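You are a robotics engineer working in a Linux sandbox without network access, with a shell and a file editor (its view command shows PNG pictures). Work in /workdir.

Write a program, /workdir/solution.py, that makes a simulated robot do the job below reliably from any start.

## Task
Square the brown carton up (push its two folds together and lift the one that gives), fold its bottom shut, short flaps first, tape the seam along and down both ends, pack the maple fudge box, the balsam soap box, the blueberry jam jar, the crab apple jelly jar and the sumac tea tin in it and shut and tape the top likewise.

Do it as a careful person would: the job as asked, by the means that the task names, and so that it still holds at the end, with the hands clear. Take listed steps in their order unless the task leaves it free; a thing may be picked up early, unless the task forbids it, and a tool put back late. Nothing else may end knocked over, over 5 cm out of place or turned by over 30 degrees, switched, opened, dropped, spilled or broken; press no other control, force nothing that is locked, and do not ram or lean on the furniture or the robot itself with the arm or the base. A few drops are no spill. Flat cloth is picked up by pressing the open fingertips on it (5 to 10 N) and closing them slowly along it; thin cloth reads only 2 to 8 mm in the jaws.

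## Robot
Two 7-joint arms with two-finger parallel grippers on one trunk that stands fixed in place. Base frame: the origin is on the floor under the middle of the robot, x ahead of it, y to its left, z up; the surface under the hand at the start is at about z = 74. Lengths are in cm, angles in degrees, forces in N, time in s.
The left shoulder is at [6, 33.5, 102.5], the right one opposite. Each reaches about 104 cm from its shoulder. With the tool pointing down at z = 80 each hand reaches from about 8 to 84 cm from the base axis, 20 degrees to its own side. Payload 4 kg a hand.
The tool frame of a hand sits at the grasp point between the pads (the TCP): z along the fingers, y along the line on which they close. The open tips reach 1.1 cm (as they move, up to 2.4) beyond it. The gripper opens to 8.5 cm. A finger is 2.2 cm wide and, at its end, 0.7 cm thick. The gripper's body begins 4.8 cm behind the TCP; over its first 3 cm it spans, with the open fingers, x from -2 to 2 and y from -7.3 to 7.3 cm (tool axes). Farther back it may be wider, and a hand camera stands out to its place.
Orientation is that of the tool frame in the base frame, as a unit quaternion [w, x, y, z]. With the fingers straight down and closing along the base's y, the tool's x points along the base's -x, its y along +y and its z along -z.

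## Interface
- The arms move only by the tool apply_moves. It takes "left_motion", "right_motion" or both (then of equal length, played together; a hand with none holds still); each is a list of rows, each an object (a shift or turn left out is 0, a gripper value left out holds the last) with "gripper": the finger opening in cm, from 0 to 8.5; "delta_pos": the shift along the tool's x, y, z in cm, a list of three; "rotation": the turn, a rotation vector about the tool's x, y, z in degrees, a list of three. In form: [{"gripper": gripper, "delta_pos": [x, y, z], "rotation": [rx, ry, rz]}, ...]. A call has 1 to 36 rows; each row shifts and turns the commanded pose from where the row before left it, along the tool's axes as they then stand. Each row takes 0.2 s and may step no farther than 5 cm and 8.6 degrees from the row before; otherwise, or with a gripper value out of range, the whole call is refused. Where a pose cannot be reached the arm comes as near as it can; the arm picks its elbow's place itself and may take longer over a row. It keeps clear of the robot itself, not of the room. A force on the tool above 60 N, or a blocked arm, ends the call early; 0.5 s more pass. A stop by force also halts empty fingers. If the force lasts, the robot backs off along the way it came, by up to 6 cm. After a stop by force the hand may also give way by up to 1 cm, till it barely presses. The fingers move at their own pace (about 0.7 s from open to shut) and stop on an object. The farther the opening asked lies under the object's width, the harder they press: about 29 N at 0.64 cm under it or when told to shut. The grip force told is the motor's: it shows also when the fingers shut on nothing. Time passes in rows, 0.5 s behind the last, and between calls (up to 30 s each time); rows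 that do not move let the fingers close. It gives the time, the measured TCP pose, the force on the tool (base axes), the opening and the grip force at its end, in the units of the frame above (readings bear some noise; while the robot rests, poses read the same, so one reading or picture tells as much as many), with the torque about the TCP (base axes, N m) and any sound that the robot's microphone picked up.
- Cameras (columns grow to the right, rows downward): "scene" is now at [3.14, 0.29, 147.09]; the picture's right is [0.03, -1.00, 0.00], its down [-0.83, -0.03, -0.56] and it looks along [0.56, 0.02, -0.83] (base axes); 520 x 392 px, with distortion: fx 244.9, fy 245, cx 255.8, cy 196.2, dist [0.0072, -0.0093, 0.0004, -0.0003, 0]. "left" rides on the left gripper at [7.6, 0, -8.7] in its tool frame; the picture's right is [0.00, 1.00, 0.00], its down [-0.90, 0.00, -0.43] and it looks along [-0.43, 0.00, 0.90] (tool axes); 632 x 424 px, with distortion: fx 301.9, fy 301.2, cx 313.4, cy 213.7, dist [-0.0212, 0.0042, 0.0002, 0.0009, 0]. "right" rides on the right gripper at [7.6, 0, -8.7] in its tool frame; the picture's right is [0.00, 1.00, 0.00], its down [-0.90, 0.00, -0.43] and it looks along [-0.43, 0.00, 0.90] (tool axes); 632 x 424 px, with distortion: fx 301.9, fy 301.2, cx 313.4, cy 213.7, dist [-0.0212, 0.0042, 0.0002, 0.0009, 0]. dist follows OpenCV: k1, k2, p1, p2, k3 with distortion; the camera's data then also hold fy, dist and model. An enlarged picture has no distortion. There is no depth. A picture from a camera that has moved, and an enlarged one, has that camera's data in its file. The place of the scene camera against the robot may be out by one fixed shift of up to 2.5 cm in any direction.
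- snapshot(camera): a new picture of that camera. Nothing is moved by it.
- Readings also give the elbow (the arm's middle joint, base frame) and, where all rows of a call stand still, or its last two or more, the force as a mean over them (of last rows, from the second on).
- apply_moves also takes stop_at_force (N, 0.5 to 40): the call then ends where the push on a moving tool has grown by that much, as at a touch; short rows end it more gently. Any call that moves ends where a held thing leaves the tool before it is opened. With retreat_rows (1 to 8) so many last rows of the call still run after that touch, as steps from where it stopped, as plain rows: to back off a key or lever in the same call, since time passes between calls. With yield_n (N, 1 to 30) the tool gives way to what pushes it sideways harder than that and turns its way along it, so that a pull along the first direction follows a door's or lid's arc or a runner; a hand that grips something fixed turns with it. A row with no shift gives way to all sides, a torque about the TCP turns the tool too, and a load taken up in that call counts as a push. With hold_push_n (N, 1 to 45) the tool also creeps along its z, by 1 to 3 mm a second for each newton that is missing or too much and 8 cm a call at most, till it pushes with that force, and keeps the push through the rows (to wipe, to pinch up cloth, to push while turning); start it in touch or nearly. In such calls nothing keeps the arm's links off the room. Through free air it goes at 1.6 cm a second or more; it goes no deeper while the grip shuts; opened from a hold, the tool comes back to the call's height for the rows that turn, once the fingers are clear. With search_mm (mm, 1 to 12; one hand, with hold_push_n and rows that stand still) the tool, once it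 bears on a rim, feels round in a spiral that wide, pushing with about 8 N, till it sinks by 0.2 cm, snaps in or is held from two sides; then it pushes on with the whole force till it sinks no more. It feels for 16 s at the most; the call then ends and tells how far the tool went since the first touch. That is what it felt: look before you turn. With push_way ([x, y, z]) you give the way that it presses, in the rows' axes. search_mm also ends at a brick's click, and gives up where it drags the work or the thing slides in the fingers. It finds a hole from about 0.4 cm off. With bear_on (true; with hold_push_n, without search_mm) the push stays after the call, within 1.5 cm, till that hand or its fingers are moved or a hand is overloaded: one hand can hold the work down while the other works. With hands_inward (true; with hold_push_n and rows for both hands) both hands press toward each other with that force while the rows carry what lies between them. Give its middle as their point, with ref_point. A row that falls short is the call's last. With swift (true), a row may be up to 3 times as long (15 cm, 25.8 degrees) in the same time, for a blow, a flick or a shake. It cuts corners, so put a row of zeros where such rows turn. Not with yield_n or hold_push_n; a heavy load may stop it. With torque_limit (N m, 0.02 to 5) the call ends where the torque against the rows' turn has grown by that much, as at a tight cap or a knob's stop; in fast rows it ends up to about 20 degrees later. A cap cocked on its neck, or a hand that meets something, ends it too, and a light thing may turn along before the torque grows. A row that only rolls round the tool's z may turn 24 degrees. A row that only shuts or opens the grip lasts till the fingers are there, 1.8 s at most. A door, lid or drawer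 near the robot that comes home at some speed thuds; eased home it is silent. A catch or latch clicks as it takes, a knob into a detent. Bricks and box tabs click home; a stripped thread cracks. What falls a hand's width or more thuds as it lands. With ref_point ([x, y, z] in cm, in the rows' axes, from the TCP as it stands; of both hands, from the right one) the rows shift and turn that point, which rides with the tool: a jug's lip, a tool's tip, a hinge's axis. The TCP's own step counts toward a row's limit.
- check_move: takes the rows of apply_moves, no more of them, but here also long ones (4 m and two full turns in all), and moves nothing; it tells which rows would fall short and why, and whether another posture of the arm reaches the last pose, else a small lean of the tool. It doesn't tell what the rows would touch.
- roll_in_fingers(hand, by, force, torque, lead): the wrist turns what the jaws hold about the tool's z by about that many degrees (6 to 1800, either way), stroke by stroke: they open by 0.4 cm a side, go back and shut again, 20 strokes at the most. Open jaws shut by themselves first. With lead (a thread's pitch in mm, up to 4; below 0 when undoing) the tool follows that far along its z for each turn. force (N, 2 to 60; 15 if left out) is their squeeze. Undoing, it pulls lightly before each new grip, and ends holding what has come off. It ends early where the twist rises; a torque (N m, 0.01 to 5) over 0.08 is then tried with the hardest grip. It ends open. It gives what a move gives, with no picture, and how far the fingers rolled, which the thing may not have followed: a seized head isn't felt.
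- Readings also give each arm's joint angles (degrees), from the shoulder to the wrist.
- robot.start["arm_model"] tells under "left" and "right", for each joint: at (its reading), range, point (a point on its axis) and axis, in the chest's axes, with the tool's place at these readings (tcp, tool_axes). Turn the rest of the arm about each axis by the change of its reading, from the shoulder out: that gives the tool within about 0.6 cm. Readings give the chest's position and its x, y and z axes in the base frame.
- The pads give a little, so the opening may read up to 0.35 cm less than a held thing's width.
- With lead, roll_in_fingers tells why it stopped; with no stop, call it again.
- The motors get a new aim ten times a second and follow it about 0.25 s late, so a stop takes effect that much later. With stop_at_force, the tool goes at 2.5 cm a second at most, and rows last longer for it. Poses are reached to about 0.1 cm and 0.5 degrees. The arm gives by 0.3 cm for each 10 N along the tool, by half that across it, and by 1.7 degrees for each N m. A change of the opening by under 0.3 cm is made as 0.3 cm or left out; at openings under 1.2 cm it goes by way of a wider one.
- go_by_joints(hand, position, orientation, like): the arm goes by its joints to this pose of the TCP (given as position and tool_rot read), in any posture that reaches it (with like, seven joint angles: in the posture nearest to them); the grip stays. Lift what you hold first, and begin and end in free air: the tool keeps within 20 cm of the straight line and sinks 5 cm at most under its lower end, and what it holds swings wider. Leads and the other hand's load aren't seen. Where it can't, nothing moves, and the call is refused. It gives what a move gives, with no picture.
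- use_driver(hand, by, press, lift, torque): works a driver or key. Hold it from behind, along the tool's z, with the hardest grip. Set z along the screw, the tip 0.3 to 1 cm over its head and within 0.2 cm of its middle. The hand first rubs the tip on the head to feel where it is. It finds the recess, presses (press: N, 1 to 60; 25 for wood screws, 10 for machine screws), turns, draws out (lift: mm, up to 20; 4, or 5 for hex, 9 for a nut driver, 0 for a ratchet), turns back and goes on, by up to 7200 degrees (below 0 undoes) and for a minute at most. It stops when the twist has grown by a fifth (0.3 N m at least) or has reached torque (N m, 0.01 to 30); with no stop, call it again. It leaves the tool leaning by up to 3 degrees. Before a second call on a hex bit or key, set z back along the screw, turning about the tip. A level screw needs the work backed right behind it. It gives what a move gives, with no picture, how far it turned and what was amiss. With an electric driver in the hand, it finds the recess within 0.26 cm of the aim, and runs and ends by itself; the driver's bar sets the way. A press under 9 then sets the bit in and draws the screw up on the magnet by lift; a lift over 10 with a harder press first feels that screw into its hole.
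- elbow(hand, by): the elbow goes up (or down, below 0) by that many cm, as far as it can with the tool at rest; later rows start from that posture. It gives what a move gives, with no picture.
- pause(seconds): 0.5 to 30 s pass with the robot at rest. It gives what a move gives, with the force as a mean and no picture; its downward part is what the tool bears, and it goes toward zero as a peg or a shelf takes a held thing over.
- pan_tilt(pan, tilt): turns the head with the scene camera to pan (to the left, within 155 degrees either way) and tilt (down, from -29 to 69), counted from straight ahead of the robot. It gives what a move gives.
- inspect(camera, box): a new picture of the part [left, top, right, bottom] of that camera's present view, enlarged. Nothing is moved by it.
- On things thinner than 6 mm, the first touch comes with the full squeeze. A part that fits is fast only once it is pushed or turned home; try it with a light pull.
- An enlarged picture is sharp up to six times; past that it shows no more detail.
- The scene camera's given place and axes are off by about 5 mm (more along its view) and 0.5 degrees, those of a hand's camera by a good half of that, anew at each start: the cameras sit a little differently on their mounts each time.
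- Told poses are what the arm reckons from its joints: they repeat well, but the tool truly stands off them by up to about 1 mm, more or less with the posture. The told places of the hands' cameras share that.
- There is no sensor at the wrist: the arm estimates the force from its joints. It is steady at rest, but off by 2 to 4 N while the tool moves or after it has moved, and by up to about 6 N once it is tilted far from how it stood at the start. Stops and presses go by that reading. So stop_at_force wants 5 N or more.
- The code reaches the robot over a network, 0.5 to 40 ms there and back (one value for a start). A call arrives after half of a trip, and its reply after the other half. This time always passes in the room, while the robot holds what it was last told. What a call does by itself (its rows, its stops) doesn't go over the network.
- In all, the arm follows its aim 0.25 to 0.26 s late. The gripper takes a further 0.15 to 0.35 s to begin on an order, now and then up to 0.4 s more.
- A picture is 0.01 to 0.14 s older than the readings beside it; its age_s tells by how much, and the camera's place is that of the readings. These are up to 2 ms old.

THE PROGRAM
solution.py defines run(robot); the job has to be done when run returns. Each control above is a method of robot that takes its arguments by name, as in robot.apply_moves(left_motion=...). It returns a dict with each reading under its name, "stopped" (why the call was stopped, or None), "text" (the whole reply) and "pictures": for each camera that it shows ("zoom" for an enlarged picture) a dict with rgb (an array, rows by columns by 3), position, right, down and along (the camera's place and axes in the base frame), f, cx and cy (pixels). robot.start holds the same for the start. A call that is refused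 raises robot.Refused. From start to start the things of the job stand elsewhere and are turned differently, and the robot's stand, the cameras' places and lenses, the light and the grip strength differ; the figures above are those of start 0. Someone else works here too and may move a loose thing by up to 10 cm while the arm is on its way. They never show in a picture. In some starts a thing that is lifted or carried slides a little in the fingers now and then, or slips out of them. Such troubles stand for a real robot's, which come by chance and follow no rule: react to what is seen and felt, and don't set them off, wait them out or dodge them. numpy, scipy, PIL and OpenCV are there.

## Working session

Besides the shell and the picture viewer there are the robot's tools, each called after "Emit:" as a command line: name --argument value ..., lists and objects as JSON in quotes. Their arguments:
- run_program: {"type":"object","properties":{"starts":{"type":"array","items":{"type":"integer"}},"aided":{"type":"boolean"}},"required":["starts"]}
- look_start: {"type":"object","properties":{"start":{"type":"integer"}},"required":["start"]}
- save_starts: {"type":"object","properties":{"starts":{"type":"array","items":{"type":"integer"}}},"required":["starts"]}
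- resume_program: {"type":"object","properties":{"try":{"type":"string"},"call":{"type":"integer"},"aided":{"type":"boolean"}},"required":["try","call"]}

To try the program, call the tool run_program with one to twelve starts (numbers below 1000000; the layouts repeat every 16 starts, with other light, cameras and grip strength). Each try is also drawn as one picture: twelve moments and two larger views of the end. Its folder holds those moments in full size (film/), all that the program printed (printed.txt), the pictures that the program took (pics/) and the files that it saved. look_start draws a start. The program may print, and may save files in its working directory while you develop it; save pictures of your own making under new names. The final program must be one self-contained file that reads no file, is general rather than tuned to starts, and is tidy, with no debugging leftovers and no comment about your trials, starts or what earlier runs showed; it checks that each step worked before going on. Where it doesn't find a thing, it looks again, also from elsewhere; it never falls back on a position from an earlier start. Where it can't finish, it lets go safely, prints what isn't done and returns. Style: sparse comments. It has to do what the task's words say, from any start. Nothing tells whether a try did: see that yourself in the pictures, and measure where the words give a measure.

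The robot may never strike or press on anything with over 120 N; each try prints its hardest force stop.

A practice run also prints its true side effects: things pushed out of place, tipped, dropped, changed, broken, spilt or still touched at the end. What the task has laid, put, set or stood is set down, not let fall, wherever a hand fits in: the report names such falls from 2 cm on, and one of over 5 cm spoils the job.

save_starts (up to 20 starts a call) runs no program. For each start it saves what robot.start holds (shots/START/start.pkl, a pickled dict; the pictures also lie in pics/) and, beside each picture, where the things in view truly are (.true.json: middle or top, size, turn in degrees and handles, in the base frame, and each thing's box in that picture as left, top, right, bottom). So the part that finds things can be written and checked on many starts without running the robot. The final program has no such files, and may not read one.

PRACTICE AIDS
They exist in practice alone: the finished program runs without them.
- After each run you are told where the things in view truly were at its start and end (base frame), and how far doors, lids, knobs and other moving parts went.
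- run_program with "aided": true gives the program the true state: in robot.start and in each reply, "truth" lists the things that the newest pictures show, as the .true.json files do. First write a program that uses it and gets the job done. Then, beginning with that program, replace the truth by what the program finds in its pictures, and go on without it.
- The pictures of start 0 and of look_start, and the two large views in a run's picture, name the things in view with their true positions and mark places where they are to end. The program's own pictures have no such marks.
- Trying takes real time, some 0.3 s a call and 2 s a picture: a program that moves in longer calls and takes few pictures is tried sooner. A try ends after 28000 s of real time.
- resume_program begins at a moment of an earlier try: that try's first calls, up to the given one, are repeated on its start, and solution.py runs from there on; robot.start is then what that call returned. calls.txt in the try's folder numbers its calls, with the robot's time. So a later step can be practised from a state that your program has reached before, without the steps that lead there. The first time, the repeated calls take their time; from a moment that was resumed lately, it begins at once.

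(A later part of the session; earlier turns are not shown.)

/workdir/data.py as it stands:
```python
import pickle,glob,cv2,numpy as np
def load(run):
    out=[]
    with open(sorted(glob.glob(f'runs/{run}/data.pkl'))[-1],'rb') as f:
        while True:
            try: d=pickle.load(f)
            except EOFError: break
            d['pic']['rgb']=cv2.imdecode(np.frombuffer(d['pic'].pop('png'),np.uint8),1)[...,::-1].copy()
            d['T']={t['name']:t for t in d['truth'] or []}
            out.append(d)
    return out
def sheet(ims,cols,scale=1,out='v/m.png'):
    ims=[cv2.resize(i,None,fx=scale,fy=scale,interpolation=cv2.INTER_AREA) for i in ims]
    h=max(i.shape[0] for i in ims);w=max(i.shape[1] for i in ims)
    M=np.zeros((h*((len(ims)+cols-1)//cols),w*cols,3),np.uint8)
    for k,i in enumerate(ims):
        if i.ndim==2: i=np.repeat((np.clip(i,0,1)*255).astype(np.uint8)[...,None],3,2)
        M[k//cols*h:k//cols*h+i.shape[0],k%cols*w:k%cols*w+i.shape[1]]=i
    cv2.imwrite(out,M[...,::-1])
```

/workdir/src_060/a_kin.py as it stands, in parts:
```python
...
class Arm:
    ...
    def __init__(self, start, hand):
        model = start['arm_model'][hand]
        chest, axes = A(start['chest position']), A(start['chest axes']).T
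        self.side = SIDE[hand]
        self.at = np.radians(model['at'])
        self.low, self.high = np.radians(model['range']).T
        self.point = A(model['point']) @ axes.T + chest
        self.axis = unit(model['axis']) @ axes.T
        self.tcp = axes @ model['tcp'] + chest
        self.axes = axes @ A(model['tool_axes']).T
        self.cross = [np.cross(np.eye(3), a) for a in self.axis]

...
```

View /workdir/runs/060_start87/film.png

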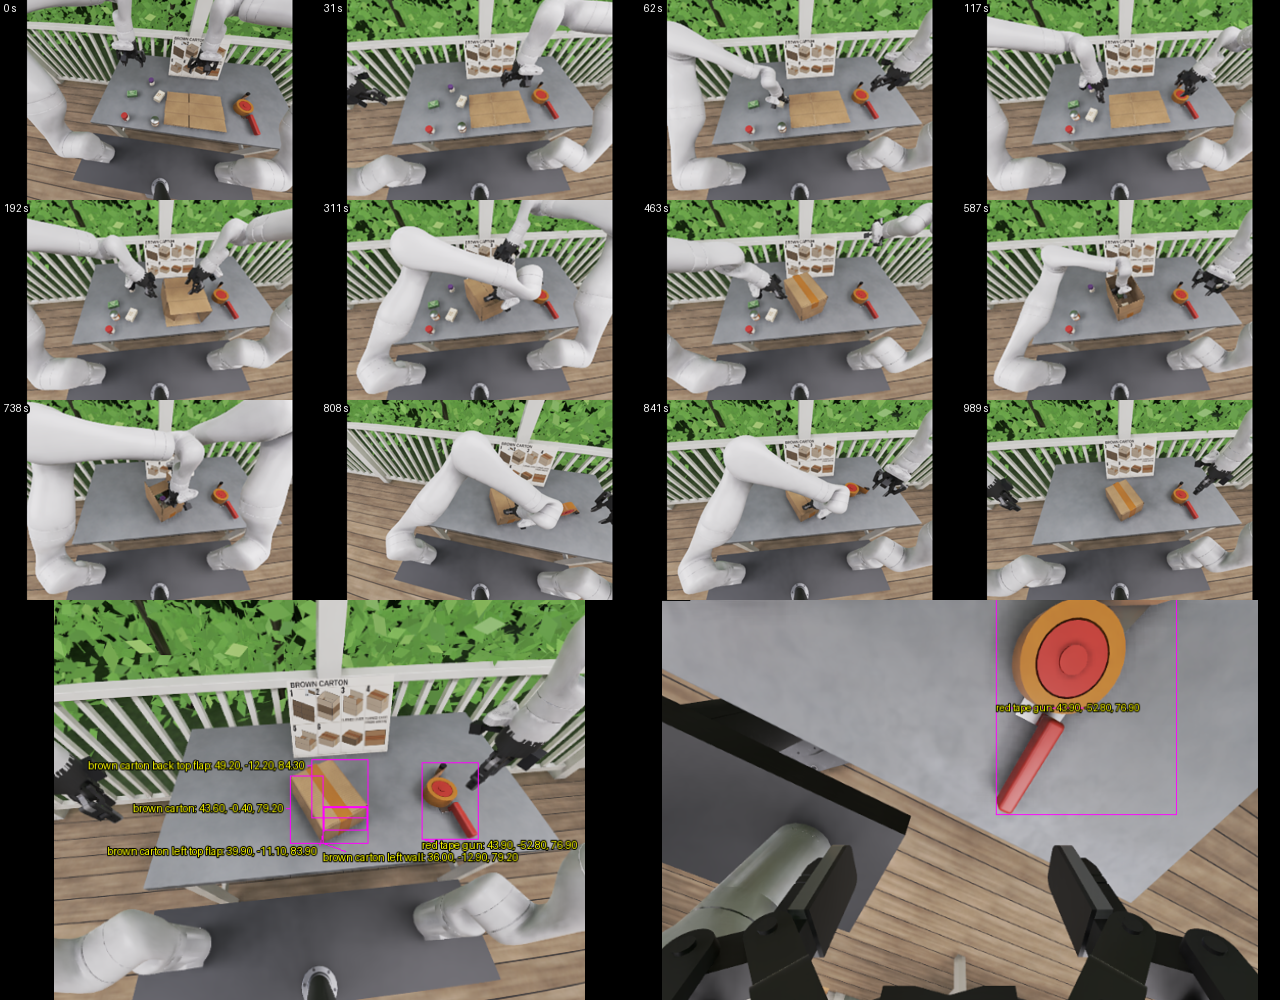

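```bash
cd /workdir && cat > tp.py <<'E'
"""tape pictures of final runs: tp.py RUNGLOB"""
import glob,sys,json,cv2,numpy as np
from data import sheet
ims=[]
for d in sorted(sum((glob.glob('runs/'+a) for a in sys.argv[1:]),[])):
    P=sorted(glob.glob(d+'/pics/*.png'))
    for a,b in zip(P,P[1:]):
        if a.endswith('zoom.png') and b.endswith('right.png'):
            j=json.load(open(b[:-4]+'.json'))
            if j['position'][1]>-15 and j['position'][0]>55:
                for f in (a,b):
                    im=cv2.imread(f)[...,::-1]
                    if f==b: im=im[60:360,166:466]
                    im=cv2.resize(im,(200,200),interpolation=cv2.INTER_AREA).copy()
                    cv2.putText(im,d[-3:].strip('t')+' '+f.split('/')[-1][:3],(2,12),0,0.45,(255,255,0),1); ims.append(im)
sheet(ims,8)
E
python3 tp.py '060_*'
```

```text
(no output)
```

View /workdir/v/m.png

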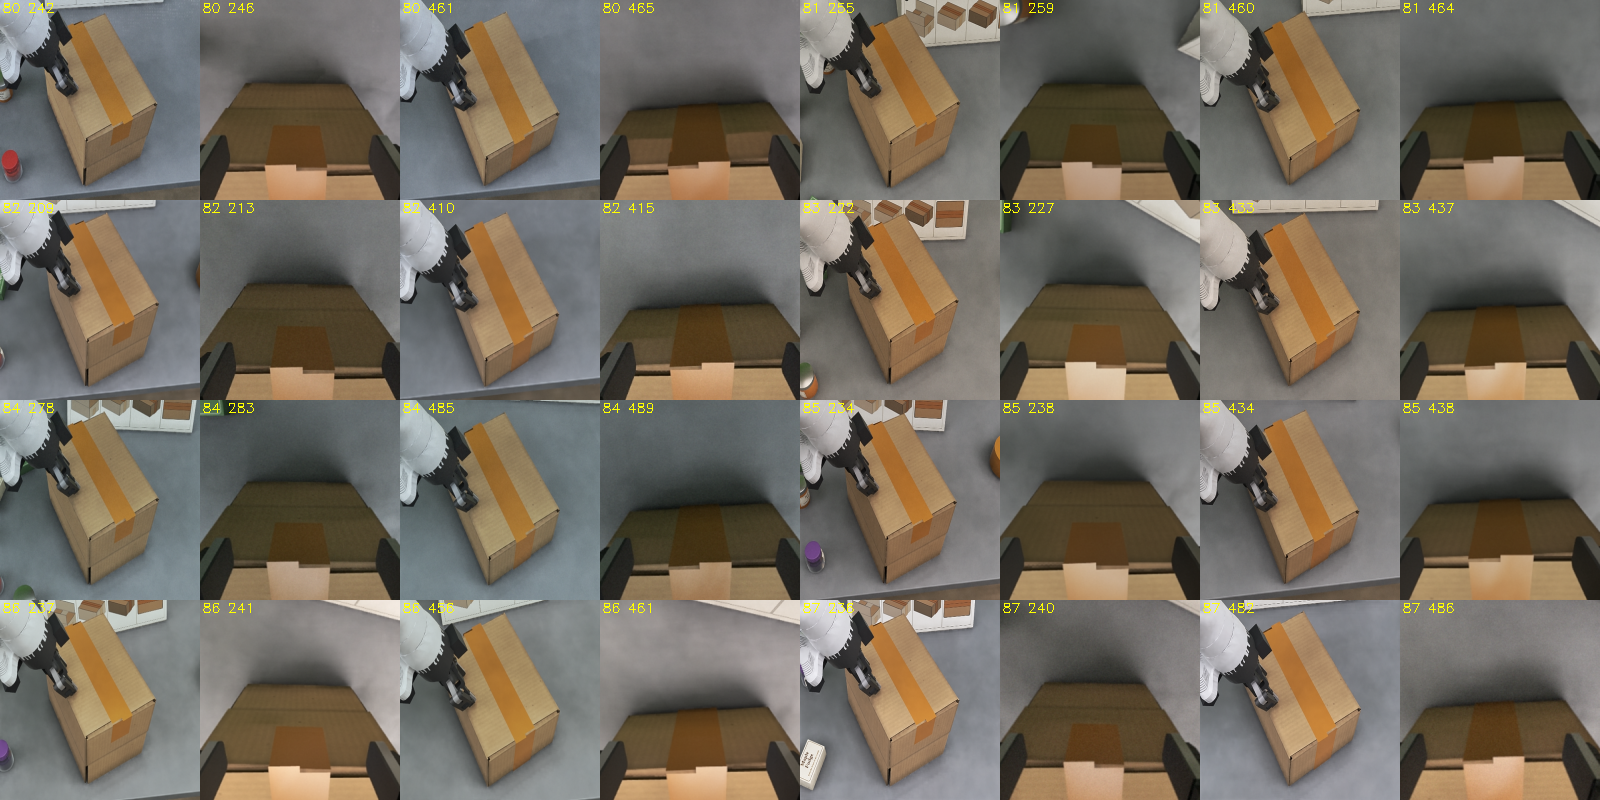

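```bash
cd /workdir && cat > gs.py <<'E'
import glob,sys,json,cv2,numpy as np
from data import sheet
ims=[]
for d in sorted(sum((glob.glob('runs/'+a) for a in sys.argv[1:]),[])):
    P=sorted(glob.glob(d+'/pics/*.png'))
    for i,a in enumerate(P):
        if a.endswith('scene.png') and int(a.split('/')[-1][:3])>170:
            print(d[-3:],[p.split('/')[-1][:-4] for p in P[i-5:i+3]])
            im=cv2.imread(a)[...,::-1][40:290,170:500].copy()
            cv2.putText(im,d[-3:].strip('t')+' '+a.split('/')[-1][:3],(2,12),0,0.45,(255,255,0),1); ims.append(im)
sheet(ims,4)
E
python3 gs.py '060_*'
```

```text
t80 ['361_zoom', '367_zoom', '368_zoom', '392_right', '396_right', '401_scene', '402_right', '405_right']
t86 ['179_right', '192_right', '198_right', '202_right', '217_right', '222_scene', '223_right', '226_right']
t87 ['179_right', '192_right', '199_right', '203_right', '215_right', '221_scene', '222_right', '225_right']
t87 ['360_zoom', '365_zoom', '366_zoom', '390_right', '394_right', '400_scene', '401_right', '403_scene']
t87 ['366_zoom', '390_right', '394_right', '400_scene', '401_right', '403_scene', '404_scene', '405_right']
t87 ['390_right', '394_right', '400_scene', '401_right', '403_scene', '404_scene', '405_right', '407_scene']
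t87 ['400_scene', '401_right', '403_scene', '404_scene', '405_right', '407_scene', '408_scene', '409_right']
t87 ['401_right', '403_scene', '404_scene', '405_right', '407_scene', '408_scene', '409_right', '411_scene']
t87 ['404_scene', '405_right', '407_scene', '408_scene', '409_right', '411_scene', '414_right', '420_scene']
t87 ['407_scene', '408_scene', '409_right', '411_scene', '414_right', '420_scene', '421_right', '425_right']
```

View /workdir/v/m.png

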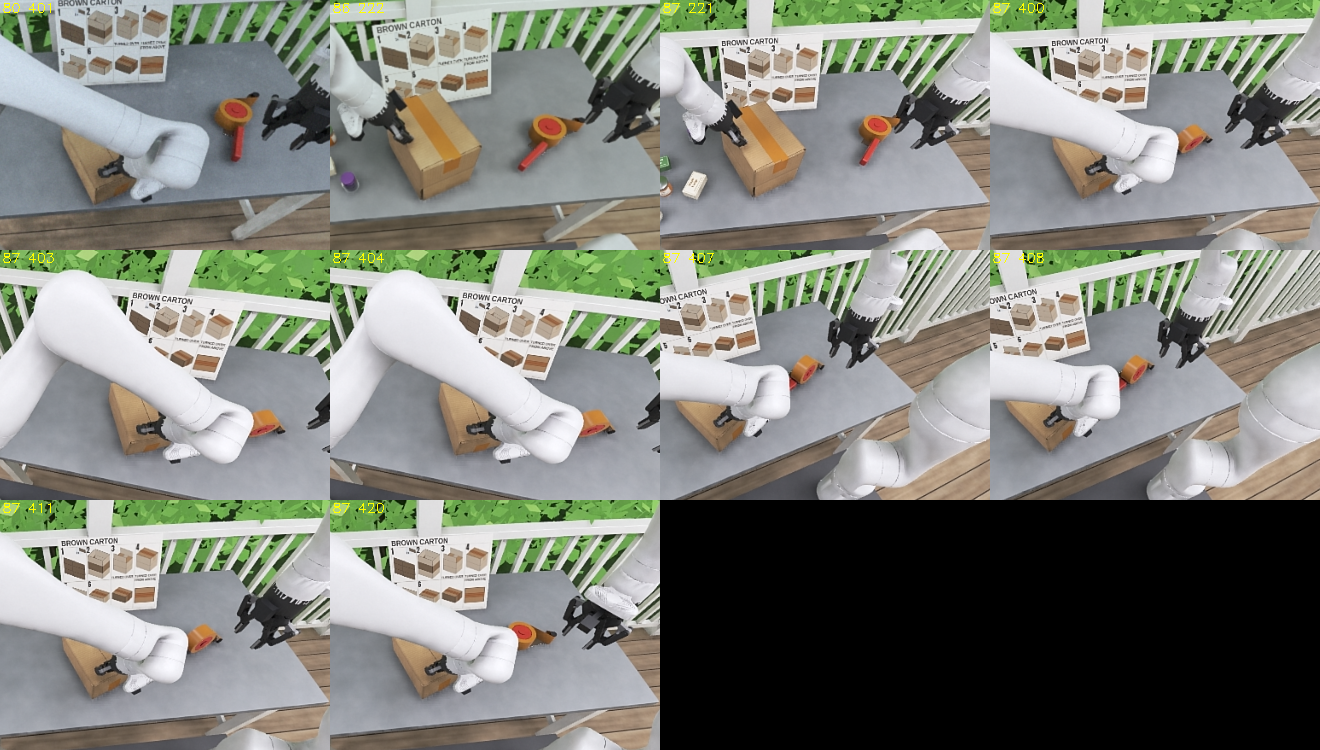

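```bash
cd /workdir; cmp solution.py runs/060_start80/solution.py && echo same
```

```text
same
```

Emit:
run_program --starts '[88,89,90,91,92,93,94,95]'

```text
start 88: the program ran to its end; ended at 927 s after 416 calls; force stops 0; side effects: none; picture: runs/061_start88/film.png
truly, at the start (base frame, cm): brown carton middle [34.2, -12.2, 74.2], turned -80.0 degrees; maple fudge box middle [51.1, 15.9, 75.7], turned -129.0 degrees; brown carton inside top [29.8, -13.0, 82.8], turned -80.0 degrees; balsam soap box middle [60.6, 2.6, 75.4], turned -82.0 degrees; blueberry jam jar middle [34.1, 8.7, 77.0], turned -43.0 degrees; crab apple jelly jar middle [24.6, 14.5, 77.0], turned 13.0 degrees; sumac tea tin middle [52.1, -1.5, 77.1], turned 65.0 degrees; brown carton back top flap middle [46.4, -27.3, 75.2], turned to 0.0 degrees (shut 90.0, open 0.0); brown carton back wall middle [37.2, -28.9, 75.2], turned to 178.0 degrees (shut 90.0, open 0.0); brown carton back bottom flap middle [27.9, -30.6, 75.2], turned to 0.0 degrees (shut 90.0, open 0.0); brown carton front top flap middle [43.4, -10.5, 74.2], turned to 0.0 degrees (shut 90.0, open 0.0); brown carton left top flap middle [42.4, -7.1, 74.9], turned to 0.0 degrees (shut 90.0, open 0.0); brown carton left wall middle [33.6, -8.7, 74.9], turned to 2.0 degrees (shut 90.0, open 0.0); carton leaflet middle [77.3, -35.6, 87.3], turned -96.0 degrees; brown carton front bottom flap middle [25.0, -13.8, 74.2], turned to 0.0 degrees (shut 90.0, open 0.0); brown carton left bottom flap middle [24.7, -10.3, 74.9], turned to 0.0 degrees (shut 90.0, open 0.0)
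truly, at the end (base frame, cm): brown carton middle [43.2, 0.3, 79.2], turned 23.0 degrees; maple fudge box middle [40.3, -10.2, 76.5], turned -157.0 degrees; balsam soap box middle [54.0, -4.6, 76.1], turned -157.0 degrees; blueberry jam jar middle [47.8, -7.2, 77.3], turned -20.0 degrees; crab apple jelly jar middle [48.2, -13.1, 77.3], turned -144.0 degrees; sumac tea tin middle [43.9, -2.9, 77.4], turned -92.0 degrees; red tape gun middle [36.8, -62.2, 76.9], turned 2.0 degrees; brown carton left top flap middle [39.6, -10.5, 83.9], turned to 90.0 degrees (shut 90.0, open 0.0); brown carton left wall middle [35.7, -12.3, 79.2], turned to 87.7 degrees (shut 90.0, open 0.0); brown carton back top flap middle [48.9, -11.5, 84.3], turned to 90.2 degrees (shut 90.0, open 0.0); brown carton back wall middle [50.6, -15.4, 79.2], turned to 92.3 degrees (shut 90.0, open 0.0)
truly, parts that move: brown carton back top flap turns from 90 (shut) to 0 (open) degrees: 0 at the start, -0.2 to 90.3 on the way, 90.2 at the end; brown carton back wall turns from 90 (shut) to 0 (open) degrees: 178 at the start, 87.9 to 178 on the way, 92.3 at the end; brown carton back bottom flap turns from 90 (shut) to 0 (open) degrees: 0 at the start, -0.1 to 90.3 on the way, 90 at the end; brown carton front top flap turns from 90 (shut) to 0 (open) degrees: 0 at the start, -0.3 to 90.3 on the way, 90.2 at the end; brown carton left top flap turns from 90 (shut) to 0 (open) degrees: 0 at the start, 0 to 130.6 on the way, 90 at the end; brown carton left wall turns from 90 (shut) to 0 (open) degrees: 2 at the start, 2 to 92.1 on the way, 87.7 at the end; brown carton front bottom flap turns from 90 (shut) to 0 (open) degrees: 0 at the start, -2.5 to 90.3 on the way, 90 at the end; brown carton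 left bottom flap turns from 90 (shut) to 0 (open) degrees: 0 at the start, 0 to 134 on the way, 89.7 at the end
The carton is packed and taped.

start 89: the program ran to its end; ended at 399 s after 190 calls; force stops 0; side effects: none; picture: runs/061_start89/film.png
truly, at the start (base frame, cm): brown carton middle [45.2, -6.0, 74.2], turned -97.0 degrees; maple fudge box middle [39.0, 21.6, 75.7], turned -175.0 degrees; brown carton inside top [40.7, -5.4, 82.8], turned -97.0 degrees; balsam soap box middle [46.8, 12.6, 75.4], turned -97.0 degrees; blueberry jam jar middle [25.6, 8.4, 77.0], turned 78.0 degrees; crab apple jelly jar middle [28.0, 23.1, 77.0], turned -141.0 degrees; sumac tea tin middle [58.6, 10.9, 77.1], turned -121.0 degrees; brown carton back top flap middle [52.5, -23.9, 75.2], turned to 0.0 degrees (shut 90.0, open 0.0); carton leaflet middle [71.6, -18.0, 87.3], turned -106.0 degrees; brown carton back wall middle [43.2, -22.8, 75.2], turned to 178.0 degrees (shut 90.0, open 0.0); brown carton front top flap middle [54.5, -7.1, 74.2], turned to 0.0 degrees (shut 90.0, open 0.0); brown carton left top flap middle [54.5, -3.5, 74.9], turned to 0.0 degrees (shut 90.0, open 0.0); brown carton left wall middle [45.6, -2.5, 74.9], turned to 2.0 degrees (shut 90.0, open 0.0); brown carton back bottom flap middle [33.9, -21.7, 75.2], turned to 0.0 degrees (shut 90.0, open 0.0); brown carton front bottom flap middle [35.8, -4.9, 74.2], turned to 0.0 degrees (shut 90.0, open 0.0); brown carton left bottom flap middle [36.6, -1.4, 74.9], turned to 0.0 degrees (shut 90.0, open 0.0)
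truly, at the end (base frame, cm): brown carton middle [38.1, 1.9, 87.6], turned -164.0 degrees; maple fudge box middle [46.2, 34.1, 75.7], turned -176.0 degrees; brown carton inside top [40.5, -6.4, 92.1], turned -164.0 degrees; balsam soap box middle [54.0, 23.2, 75.4], turned -97.0 degrees; blueberry jam jar middle [34.0, 31.9, 77.0], turned 78.0 degrees; crab apple jelly jar middle [28.0, 23.1, 77.0], turned -141.0 degrees; sumac tea tin middle [63.0, 14.9, 77.1], turned -121.0 degrees; red tape gun middle [38.1, -42.3, 76.9], turned 8.0 degrees; brown carton back wall middle [42.2, -14.9, 87.6], turned to 92.3 degrees (shut 90.0, open 0.0); brown carton back bottom flap middle [41.3, -11.6, 95.3], turned to 53.3 degrees (shut 90.0, open 0.0); brown carton right bottom flap middle [32.6, -8.8, 92.4], turned to 88.9 degrees (shut 90.0, open 0.0); brown carton right wall middle [28.4, -9.9, 87.6], turned to 87.7 degrees (shut 90.0, open 0.0); brown carton back top flap middle [42.2, -14.9, 78.3], turned to 0.9 degrees (shut 90.0, open 0.0); brown carton right top flap middle [28.4, -9.9, 78.7], turned to -0.0 degrees (shut 90.0, open 0.0); brown carton left bottom flap middle [47.7, -4.2, 92.4], turned to 88.9 degrees (shut 90.0, open 0.0); brown carton front bottom flap middle [39.0, -1.4, 95.3], turned to 53.3 degrees (shut 90.0, open 0.0)
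truly, parts that move: brown carton back top flap turns from 90 (shut) to 0 (open) degrees: 0 at the start, -0.2 to 1.5 on the way, 0.9 at the end; brown carton back wall turns from 90 (shut) to 0 (open) degrees: 178 at the start, 89.2 to 178 on the way, 92.3 at the end; brown carton front top flap turns from 90 (shut) to 0 (open) degrees: 0 at the start, 0 to 1.5 on the way, 1.5 at the end; brown carton left top flap turns from 90 (shut) to 0 (open) degrees: 0 at the start, 0 to 0 on the way, 0 at the end; brown carton left wall turns from 90 (shut) to 0 (open) degrees: 2 at the start, 2 to 90.8 on the way, 87.7 at the end; brown carton back bottom flap turns from 90 (shut) to 0 (open) degrees: 0 at the start, -0.1 to 90.3 on the way, 53.3 at the end; brown carton front bottom flap turns from 90 (shut) to 0 (open) degrees: 0 at the start, -2.4 to 90.3 on the way, 53.3 at the end; brown carton left bottom flap turns from 90 (shut) to 0 (open) degrees: 0 at the start, 0 to 136.3 on the way, 88.9 at the end
Stopped while taping the bottom: the tape gun is held up: stopped in row 5 (right hand): the arm was blocked (forearm on something outside); the commanded pose is now the measured one.
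Not done: taping the bottom, turning the carton over, packing, shutting the top, taping the top.

start 90: the program ran to its end; ended at 888 s after 418 calls; force stops 0; side effects: none; picture: runs/061_start90/film.png
truly, at the start (base frame, cm): brown carton middle [52.0, -19.5, 74.2], turned -90.0 degrees; maple fudge box middle [45.8, 15.6, 75.7], turned 119.0 degrees; brown carton inside top [47.5, -19.5, 82.8], turned -90.0 degrees; balsam soap box middle [62.2, 8.2, 75.4], turned -139.0 degrees; blueberry jam jar middle [40.0, -1.2, 77.0], turned -109.0 degrees; crab apple jelly jar middle [72.4, 4.5, 77.0], turned 136.0 degrees; sumac tea tin middle [52.9, -4.4, 77.1], turned -91.0 degrees; brown carton back bottom flap middle [42.6, -36.5, 75.2], turned to 0.0 degrees (shut 90.0, open 0.0); brown carton back wall middle [52.0, -36.5, 75.2], turned to 178.0 degrees (shut 90.0, open 0.0); brown carton front bottom flap middle [42.6, -19.5, 74.2], turned to 0.0 degrees (shut 90.0, open 0.0); brown carton left bottom flap middle [43.0, -16.0, 74.9], turned to 0.0 degrees (shut 90.0, open 0.0); brown carton back top flap middle [61.4, -36.5, 75.2], turned to 0.0 degrees (shut 90.0, open 0.0); brown carton left wall middle [52.0, -16.0, 74.9], turned to 2.0 degrees (shut 90.0, open 0.0); brown carton front top flap middle [61.4, -19.5, 74.2], turned to 0.0 degrees (shut 90.0, open 0.0); brown carton left top flap middle [61.0, -16.0, 74.9], turned to 0.0 degrees (shut 90.0, open 0.0); red tape gun middle [53.8, -62.8, 76.9], turned 5.0 degrees
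truly, at the end (base frame, cm): brown carton middle [45.5, -1.4, 79.2], turned 20.0 degrees; maple fudge box middle [41.7, -11.8, 76.5], turned -161.0 degrees; balsam soap box middle [55.7, -6.7, 76.1], turned -160.0 degrees; blueberry jam jar middle [49.6, -8.8, 77.3], turned -101.0 degrees; crab apple jelly jar middle [49.5, -14.7, 77.3], turned 126.0 degrees; sumac tea tin middle [45.7, -4.4, 77.4], turned -12.0 degrees; red tape gun middle [53.6, -62.8, 76.9], turned 6.0 degrees; brown carton left top flap middle [41.3, -12.0, 83.9], turned to 89.9 degrees (shut 90.0, open 0.0); brown carton left wall middle [37.3, -13.7, 79.2], turned to 87.7 degrees (shut 90.0, open 0.0); brown carton back top flap middle [50.5, -13.5, 84.3], turned to 90.1 degrees (shut 90.0, open 0.0); brown carton back wall middle [52.0, -17.5, 79.2], turned to 92.3 degrees (shut 90.0, open 0.0); brown carton left bottom flap middle [41.3, -12.0, 74.5], turned to 89.7 degrees (shut 90.0, open 0.0)
truly, parts that move: brown carton back bottom flap turns from 90 (shut) to 0 (open) degrees: 0 at the start, -0.1 to 90.3 on the way, 90 at the end; brown carton back wall turns from 90 (shut) to 0 (open) degrees: 178 at the start, 89 to 178 on the way, 92.3 at the end; brown carton front bottom flap turns from 90 (shut) to 0 (open) degrees: 0 at the start, -2.2 to 90.3 on the way, 90 at the end; brown carton left bottom flap turns from 90 (shut) to 0 (open) degrees: 0 at the start, 0 to 134 on the way, 89.7 at the end; brown carton back top flap turns from 90 (shut) to 0 (open) degrees: 0 at the start, -0.4 to 90.3 on the way, 90.1 at the end; brown carton left wall turns from 90 (shut) to 0 (open) degrees: 2 at the start, 2 to 91 on the way, 87.7 at the end; brown carton front top flap turns from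 90 (shut) to 0 (open) degrees: 0 at the start, -1.6 to 90.3 on the way, 90.2 at the end; brown carton left top flap turns from 90 (shut) to 0 (open) degrees: 0 at the start, 0 to 129.9 on the way, 89.9 at the end
The carton is packed and taped.

start 91: the program ran to its end; ended at 930 s after 414 calls; force stops 0; side effects: none; picture: runs/061_start91/film.png
truly, at the start (base frame, cm): brown carton middle [45.2, -2.1, 74.2], turned -93.0 degrees; maple fudge box middle [44.1, 25.0, 75.7], turned -27.0 degrees; brown carton inside top [40.8, -1.8, 82.8], turned -93.0 degrees; balsam soap box middle [29.6, 29.2, 75.4], turned -100.0 degrees; blueberry jam jar middle [51.3, 36.3, 77.0], turned 178.0 degrees; crab apple jelly jar middle [38.2, 16.5, 77.0], turned -103.0 degrees; sumac tea tin middle [64.6, 20.2, 77.1], turned 143.0 degrees; brown carton back wall middle [44.5, -19.0, 75.2], turned to 178.0 degrees (shut 90.0, open 0.0); brown carton back bottom flap middle [35.1, -18.6, 75.2], turned to 0.0 degrees (shut 90.0, open 0.0); brown carton back top flap middle [53.8, -19.5, 75.2], turned to 0.0 degrees (shut 90.0, open 0.0); brown carton left wall middle [45.4, 1.5, 74.9], turned to 2.0 degrees (shut 90.0, open 0.0); brown carton front bottom flap middle [35.9, -1.6, 74.2], turned to 0.0 degrees (shut 90.0, open 0.0); brown carton front top flap middle [54.6, -2.5, 74.2], turned to 0.0 degrees (shut 90.0, open 0.0); brown carton left bottom flap middle [36.4, 1.9, 74.9], turned to 0.0 degrees (shut 90.0, open 0.0); brown carton left top flap middle [54.4, 1.0, 74.9], turned to 0.0 degrees (shut 90.0, open 0.0); carton leaflet middle [77.6, -14.4, 87.3], turned -85.0 degrees
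truly, at the end (base frame, cm): brown carton middle [43.0, 0.2, 79.2], turned 23.0 degrees; maple fudge box middle [40.1, -10.3, 76.5], turned 23.0 degrees; balsam soap box middle [53.9, -4.6, 76.1], turned 23.0 degrees; blueberry jam jar middle [47.6, -7.2, 77.3], turned 140.0 degrees; crab apple jelly jar middle [47.9, -13.0, 77.3], turned 123.0 degrees; sumac tea tin middle [43.6, -2.9, 77.4], turned -135.0 degrees; red tape gun middle [58.2, -41.4, 76.9], turned -1.0 degrees; brown carton left top flap middle [39.3, -10.6, 83.9], turned to 90.0 degrees (shut 90.0, open 0.0); brown carton left wall middle [35.4, -12.5, 79.2], turned to 87.7 degrees (shut 90.0, open 0.0); brown carton back top flap middle [48.6, -11.6, 84.3], turned to 90.2 degrees (shut 90.0, open 0.0); brown carton back wall middle [50.3, -15.6, 79.2], turned to 92.3 degrees (shut 90.0, open 0.0)
truly, parts that move: brown carton back wall turns from 90 (shut) to 0 (open) degrees: 178 at the start, 87.9 to 178 on the way, 92.3 at the end; brown carton back bottom flap turns from 90 (shut) to 0 (open) degrees: 0 at the start, -0.3 to 90.3 on the way, 90 at the end; brown carton back top flap turns from 90 (shut) to 0 (open) degrees: 0 at the start, -0.1 to 90.3 on the way, 90.2 at the end; brown carton left wall turns from 90 (shut) to 0 (open) degrees: 2 at the start, 2 to 92.1 on the way, 87.7 at the end; brown carton front bottom flap turns from 90 (shut) to 0 (open) degrees: 0 at the start, -2.4 to 90.3 on the way, 90 at the end; brown carton front top flap turns from 90 (shut) to 0 (open) degrees: 0 at the start, -0.2 to 90.3 on the way, 90.2 at the end; brown carton left bottom flap turns from 90 (shut) to 0 (open) degrees: 0 at the start, 0 to 135.6 on the way, 89.7 at the end; brown carton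 left top flap turns from 90 (shut) to 0 (open) degrees: 0 at the start, 0 to 129.7 on the way, 90 at the end
The carton is packed and taped.

start 92: the program ran to its end; ended at 380 s after 172 calls; force stops 0; side effects: none; picture: runs/061_start92/film.png
truly, at the start (base frame, cm): brown carton middle [35.4, -4.3, 74.2], turned -92.0 degrees; maple fudge box middle [41.0, 22.5, 75.7], turned 74.0 degrees; brown carton inside top [30.9, -4.1, 82.8], turned -92.0 degrees; balsam soap box middle [54.6, 30.5, 75.4], turned 51.0 degrees; blueberry jam jar middle [39.1, 32.7, 77.0], turned -48.0 degrees; crab apple jelly jar middle [49.3, 11.5, 77.0], turned 147.0 degrees; sumac tea tin middle [31.1, 20.7, 77.1], turned 37.0 degrees; brown carton back top flap middle [44.2, -21.6, 75.2], turned to 0.0 degrees (shut 90.0, open 0.0); carton leaflet middle [72.2, -3.9, 87.3], turned -96.0 degrees; brown carton front top flap middle [44.8, -4.6, 74.2], turned to 0.0 degrees (shut 90.0, open 0.0); brown carton left top flap middle [44.5, -1.1, 74.9], turned to 0.0 degrees (shut 90.0, open 0.0); brown carton back wall middle [34.8, -21.3, 75.2], turned to 178.0 degrees (shut 90.0, open 0.0); brown carton left wall middle [35.5, -0.8, 74.9], turned to 2.0 degrees (shut 90.0, open 0.0); brown carton back bottom flap middle [25.4, -20.9, 75.2], turned to 0.0 degrees (shut 90.0, open 0.0); red tape gun middle [48.0, -44.6, 76.9], turned 4.0 degrees; brown carton front bottom flap middle [26.0, -4.0, 74.2], turned to 0.0 degrees (shut 90.0, open 0.0)
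truly, at the end (base frame, cm): brown carton middle [36.8, 4.5, 87.6], turned -150.0 degrees; maple fudge box middle [47.9, 41.0, 75.7], turned 74.0 degrees; brown carton inside top [41.2, -3.0, 92.1], turned -150.0 degrees; balsam soap box middle [54.6, 30.5, 75.4], turned 51.0 degrees; blueberry jam jar middle [39.1, 32.7, 77.0], turned -48.0 degrees; crab apple jelly jar middle [55.8, 19.1, 77.0], turned 148.0 degrees; sumac tea tin middle [31.1, 20.7, 77.1], turned 37.0 degrees; red tape gun middle [48.0, -44.5, 76.9], turned 4.0 degrees; brown carton back wall middle [45.0, -10.9, 87.6], turned to 92.3 degrees (shut 90.0, open 0.0); brown carton back bottom flap middle [43.2, -7.9, 95.3], turned to 53.4 degrees (shut 90.0, open 0.0); brown carton right wall middle [30.4, -9.3, 87.6], turned to 87.7 degrees (shut 90.0, open 0.0); brown carton right bottom flap middle [34.2, -7.3, 92.4], turned to 89.0 degrees (shut 90.0, open 0.0); brown carton right top flap middle [30.4, -9.3, 78.7], turned to -0.0 degrees (shut 90.0, open 0.0); brown carton back top flap middle [45.0, -10.9, 78.3], turned to -0.0 degrees (shut 90.0, open 0.0); brown carton front bottom flap middle [38.6, 1.5, 95.3], turned to 53.4 degrees (shut 90.0, open 0.0)
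truly, parts that move: brown carton back top flap turns from 90 (shut) to 0 (open) degrees: 0 at the start, 0 to 1.7 on the way, -0 at the end; brown carton front top flap turns from 90 (shut) to 0 (open) degrees: 0 at the start, 0 to 1.5 on the way, 1.1 at the end; brown carton left top flap turns from 90 (shut) to 0 (open) degrees: 0 at the start, 0 to 0 on the way, 0 at the end; brown carton back wall turns from 90 (shut) to 0 (open) degrees: 178 at the start, 90.2 to 178 on the way, 92.3 at the end; brown carton left wall turns from 90 (shut) to 0 (open) degrees: 2 at the start, 2 to 89.8 on the way, 87.7 at the end; brown carton back bottom flap turns from 90 (shut) to 0 (open) degrees: 0 at the start, -0.1 to 90.3 on the way, 53.4 at the end; brown carton front bottom flap turns from 90 (shut) to 0 (open) degrees: 0 at the start, -3.6 to 90.3 on the way, 53.4 at the end; brown carton left bottom flap turns from 90 (shut) to 0 (open) degrees: 0 at the start, 0 to 135.6 on the way, 89 at the end
Once more: the carton slipped from the hands.
Stopped while taping the bottom: the work is out of reach.
Not done: taping the bottom, turning the carton over, packing, shutting the top, taping the top.

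start 93: the program ran to its end; ended at 958 s after 432 calls; force stops 0; side effects: none; picture: runs/061_start93/film.png
truly, at the start (base frame, cm): brown carton middle [39.1, -18.4, 74.2], turned -90.0 degrees; maple fudge box middle [44.9, 15.1, 75.7], turned 25.0 degrees; brown carton inside top [34.6, -18.4, 82.8], turned -90.0 degrees; balsam soap box middle [46.8, 1.2, 75.4], turned 0.0 degrees; blueberry jam jar middle [30.6, 13.8, 77.0], turned -13.0 degrees; crab apple jelly jar middle [33.2, 23.3, 77.0], turned 47.0 degrees; sumac tea tin middle [37.5, 4.4, 77.1], turned 153.0 degrees; brown carton back top flap middle [48.4, -35.4, 75.2], turned to 0.0 degrees (shut 90.0, open 0.0); brown carton back wall middle [39.1, -35.4, 75.2], turned to 178.0 degrees (shut 90.0, open 0.0); brown carton front top flap middle [48.5, -18.4, 74.2], turned to 0.0 degrees (shut 90.0, open 0.0); brown carton left top flap middle [48.1, -14.9, 74.9], turned to 0.0 degrees (shut 90.0, open 0.0); brown carton back bottom flap middle [29.7, -35.4, 75.2], turned to 0.0 degrees (shut 90.0, open 0.0); brown carton left wall middle [39.1, -14.9, 74.9], turned to 2.0 degrees (shut 90.0, open 0.0); red tape gun middle [40.6, -61.6, 76.9], turned -21.0 degrees; brown carton front bottom flap middle [29.7, -18.4, 74.2], turned to 0.0 degrees (shut 90.0, open 0.0); brown carton left bottom flap middle [30.1, -14.9, 74.9], turned to 0.0 degrees (shut 90.0, open 0.0)
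truly, at the end (base frame, cm): brown carton middle [43.4, -0.2, 79.2], turned 22.0 degrees; maple fudge box middle [40.5, -10.6, 76.5], turned -159.0 degrees; balsam soap box middle [54.2, -5.2, 76.1], turned -158.0 degrees; blueberry jam jar middle [48.0, -7.6, 77.3], turned -22.0 degrees; crab apple jelly jar middle [48.3, -13.3, 77.3], turned -113.0 degrees; sumac tea tin middle [44.2, -3.4, 77.4], turned -155.0 degrees; red tape gun middle [40.8, -61.9, 76.9], turned -21.0 degrees; brown carton left top flap middle [39.6, -10.9, 83.9], turned to 90.0 degrees (shut 90.0, open 0.0); brown carton left wall middle [35.6, -12.6, 79.2], turned to 87.7 degrees (shut 90.0, open 0.0); brown carton back top flap middle [48.9, -12.0, 84.3], turned to 90.1 degrees (shut 90.0, open 0.0); brown carton back wall middle [50.5, -16.0, 79.2], turned to 92.3 degrees (shut 90.0, open 0.0); brown carton left bottom flap middle [39.6, -10.9, 74.5], turned to 89.7 degrees (shut 90.0, open 0.0)
truly, parts that move: brown carton back top flap turns from 90 (shut) to 0 (open) degrees: 0 at the start, -0.4 to 90.3 on the way, 90.1 at the end; brown carton back wall turns from 90 (shut) to 0 (open) degrees: 178 at the start, 89.1 to 178 on the way, 92.3 at the end; brown carton front top flap turns from 90 (shut) to 0 (open) degrees: 0 at the start, -0.5 to 90.3 on the way, 90.2 at the end; brown carton left top flap turns from 90 (shut) to 0 (open) degrees: 0 at the start, 0 to 129.5 on the way, 90 at the end; brown carton back bottom flap turns from 90 (shut) to 0 (open) degrees: 0 at the start, -0.4 to 90.3 on the way, 90 at the end; brown carton left wall turns from 90 (shut) to 0 (open) degrees: 2 at the start, 2 to 90.9 on the way, 87.7 at the end; brown carton front bottom flap turns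 from 90 (shut) to 0 (open) degrees: 0 at the start, -2.4 to 90.3 on the way, 90 at the end; brown carton left bottom flap turns from 90 (shut) to 0 (open) degrees: 0 at the start, 0 to 136.3 on the way, 89.7 at the end
Once more: the tape gun slipped out.
The carton is packed and taped.

start 94: the program ran to its end; ended at 977 s after 441 calls; force stops 0; side effects: none; picture: runs/061_start94/film.png
truly, at the start (base frame, cm): brown carton middle [42.3, -2.1, 74.2], turned -94.0 degrees; maple fudge box middle [54.7, 30.8, 75.7], turned 92.0 degrees; brown carton inside top [37.8, -1.8, 82.8], turned -94.0 degrees; balsam soap box middle [52.6, 20.2, 75.4], turned -37.0 degrees; blueberry jam jar middle [20.7, 7.7, 77.0], turned -47.0 degrees; crab apple jelly jar middle [27.8, 32.1, 77.0], turned -4.0 degrees; sumac tea tin middle [43.9, 32.8, 77.1], turned -143.0 degrees; brown carton left bottom flap middle [33.6, 2.1, 74.9], turned to 0.0 degrees (shut 90.0, open 0.0); brown carton left wall middle [42.6, 1.4, 74.9], turned to 2.0 degrees (shut 90.0, open 0.0); brown carton front bottom flap middle [32.9, -1.4, 74.2], turned to 0.0 degrees (shut 90.0, open 0.0); brown carton left top flap middle [51.5, 0.7, 74.9], turned to 0.0 degrees (shut 90.0, open 0.0); brown carton front top flap middle [51.6, -2.8, 74.2], turned to 0.0 degrees (shut 90.0, open 0.0); brown carton back bottom flap middle [31.7, -18.4, 75.2], turned to 0.0 degrees (shut 90.0, open 0.0); brown carton back wall middle [41.0, -19.1, 75.2], turned to 178.0 degrees (shut 90.0, open 0.0); brown carton back top flap middle [50.4, -19.8, 75.2], turned to 0.0 degrees (shut 90.0, open 0.0)
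truly, at the end (base frame, cm): brown carton middle [39.0, 2.6, 79.2], turned 28.0 degrees; maple fudge box middle [36.9, -8.1, 76.5], turned 28.0 degrees; balsam soap box middle [50.5, -1.3, 76.1], turned -152.0 degrees; blueberry jam jar middle [44.3, -4.4, 77.3], turned -108.0 degrees; crab apple jelly jar middle [45.0, -10.1, 77.3], turned -157.0 degrees; sumac tea tin middle [40.3, -0.7, 77.4], turned -115.0 degrees; red tape gun middle [39.5, -50.0, 76.9], turned 12.0 degrees; brown carton left top flap middle [36.4, -8.5, 83.9], turned to 90.0 degrees (shut 90.0, open 0.0); brown carton left wall middle [32.7, -10.7, 79.2], turned to 87.7 degrees (shut 90.0, open 0.0); brown carton back top flap middle [45.7, -8.6, 84.3], turned to 90.2 degrees (shut 90.0, open 0.0); brown carton back wall middle [47.8, -12.4, 79.2], turned to 92.3 degrees (shut 90.0, open 0.0)
truly, parts that move: brown carton left bottom flap turns from 90 (shut) to 0 (open) degrees: 0 at the start, 0 to 136.1 on the way, 89.7 at the end; brown carton left wall turns from 90 (shut) to 0 (open) degrees: 2 at the start, 2 to 92.8 on the way, 87.7 at the end; brown carton front bottom flap turns from 90 (shut) to 0 (open) degrees: 0 at the start, -2.4 to 90.3 on the way, 90 at the end; brown carton left top flap turns from 90 (shut) to 0 (open) degrees: 0 at the start, 0 to 130.2 on the way, 90 at the end; brown carton front top flap turns from 90 (shut) to 0 (open) degrees: 0 at the start, -1.3 to 90.3 on the way, 90.2 at the end; brown carton back bottom flap turns from 90 (shut) to 0 (open) degrees: 0 at the start, -0.3 to 90.3 on the way, 90 at the end; brown carton back wall turns from 90 (shut) to 0 (open) degrees: 178 at the start, 87.2 to 178 on the way, 92.3 at the end; brown carton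 back top flap turns from 90 (shut) to 0 (open) degrees: 0 at the start, -0.1 to 90.3 on the way, 90.2 at the end
Once more: the tape does not show all the way.
The carton is packed and taped.

start 95: the program ran to its end; ended at 836 s after 372 calls; force stops 0; side effects: none; picture: runs/061_start95/film.png
truly, at the start (base frame, cm): brown carton middle [47.8, -1.2, 74.2], turned -71.0 degrees; maple fudge box middle [52.3, 31.6, 75.7], turned 12.0 degrees; brown carton inside top [43.6, -2.6, 82.8], turned -71.0 degrees; balsam soap box middle [40.6, 25.9, 75.4], turned -176.0 degrees; blueberry jam jar middle [52.8, 18.3, 77.0], turned -142.0 degrees; crab apple jelly jar middle [35.6, 35.7, 77.0], turned 20.0 degrees; sumac tea tin middle [67.1, 14.2, 77.1], turned -160.0 degrees; brown carton left wall middle [46.7, 2.1, 74.9], turned to 2.0 degrees (shut 90.0, open 0.0); brown carton front bottom flap middle [39.0, -4.2, 74.2], turned to 0.0 degrees (shut 90.0, open 0.0); brown carton left bottom flap middle [38.2, -0.8, 74.9], turned to 0.0 degrees (shut 90.0, open 0.0); brown carton back wall middle [53.3, -17.2, 75.2], turned to 178.0 degrees (shut 90.0, open 0.0); brown carton back bottom flap middle [44.5, -20.3, 75.2], turned to 0.0 degrees (shut 90.0, open 0.0); brown carton left top flap middle [55.2, 5.1, 74.9], turned to 0.0 degrees (shut 90.0, open 0.0); brown carton front top flap middle [56.7, 1.9, 74.2], turned to 0.0 degrees (shut 90.0, open 0.0); brown carton back top flap middle [62.2, -14.2, 75.2], turned to 0.0 degrees (shut 90.0, open 0.0)
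truly, at the end (base frame, cm): brown carton middle [43.7, -0.1, 79.2], turned 22.0 degrees; maple fudge box middle [40.4, -10.5, 76.5], turned 22.0 degrees; balsam soap box middle [54.4, -4.9, 76.1], turned 22.0 degrees; blueberry jam jar middle [48.2, -7.4, 77.4], turned -120.0 degrees; crab apple jelly jar middle [48.4, -13.2, 77.3], turned 12.0 degrees; sumac tea tin middle [44.1, -3.1, 77.4], turned -79.0 degrees; red tape gun middle [59.6, -46.8, 76.9], turned 23.0 degrees; brown carton left top flap middle [39.9, -10.8, 83.9], turned to 90.0 degrees (shut 90.0, open 0.0); brown carton left wall middle [35.9, -12.5, 79.2], turned to 87.7 degrees (shut 90.0, open 0.0); brown carton back top flap middle [49.1, -12.0, 84.3], turned to 90.2 degrees (shut 90.0, open 0.0); brown carton back wall middle [50.7, -16.0, 79.2], turned to 92.3 degrees (shut 90.0, open 0.0); brown carton left bottom flap middle [39.9, -10.8, 74.5], turned to 89.7 degrees (shut 90.0, open 0.0)
truly, parts that move: brown carton left wall turns from 90 (shut) to 0 (open) degrees: 2 at the start, 2 to 90.2 on the way, 87.7 at the end; brown carton front bottom flap turns from 90 (shut) to 0 (open) degrees: 0 at the start, -3.1 to 90.3 on the way, 90 at the end; brown carton left bottom flap turns from 90 (shut) to 0 (open) degrees: 0 at the start, 0 to 134.7 on the way, 89.7 at the end; brown carton back wall turns from 90 (shut) to 0 (open) degrees: 178 at the start, 89.8 to 178 on the way, 92.3 at the end; brown carton back bottom flap turns from 90 (shut) to 0 (open) degrees: 0 at the start, -0.2 to 90.3 on the way, 90 at the end; brown carton left top flap turns from 90 (shut) to 0 (open) degrees: 0 at the start, 0 to 130.2 on the way, 90 at the end; brown carton front top flap turns from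 90 (shut) to 0 (open) degrees: 0 at the start, -1.5 to 90.3 on the way, 90.2 at the end; brown carton back top flap turns from 90 (shut) to 0 (open) degrees: 0 at the start, -0.2 to 90.3 on the way, 90.2 at the end
Once more: the carton slipped from the hands.
The carton is packed and taped.
```

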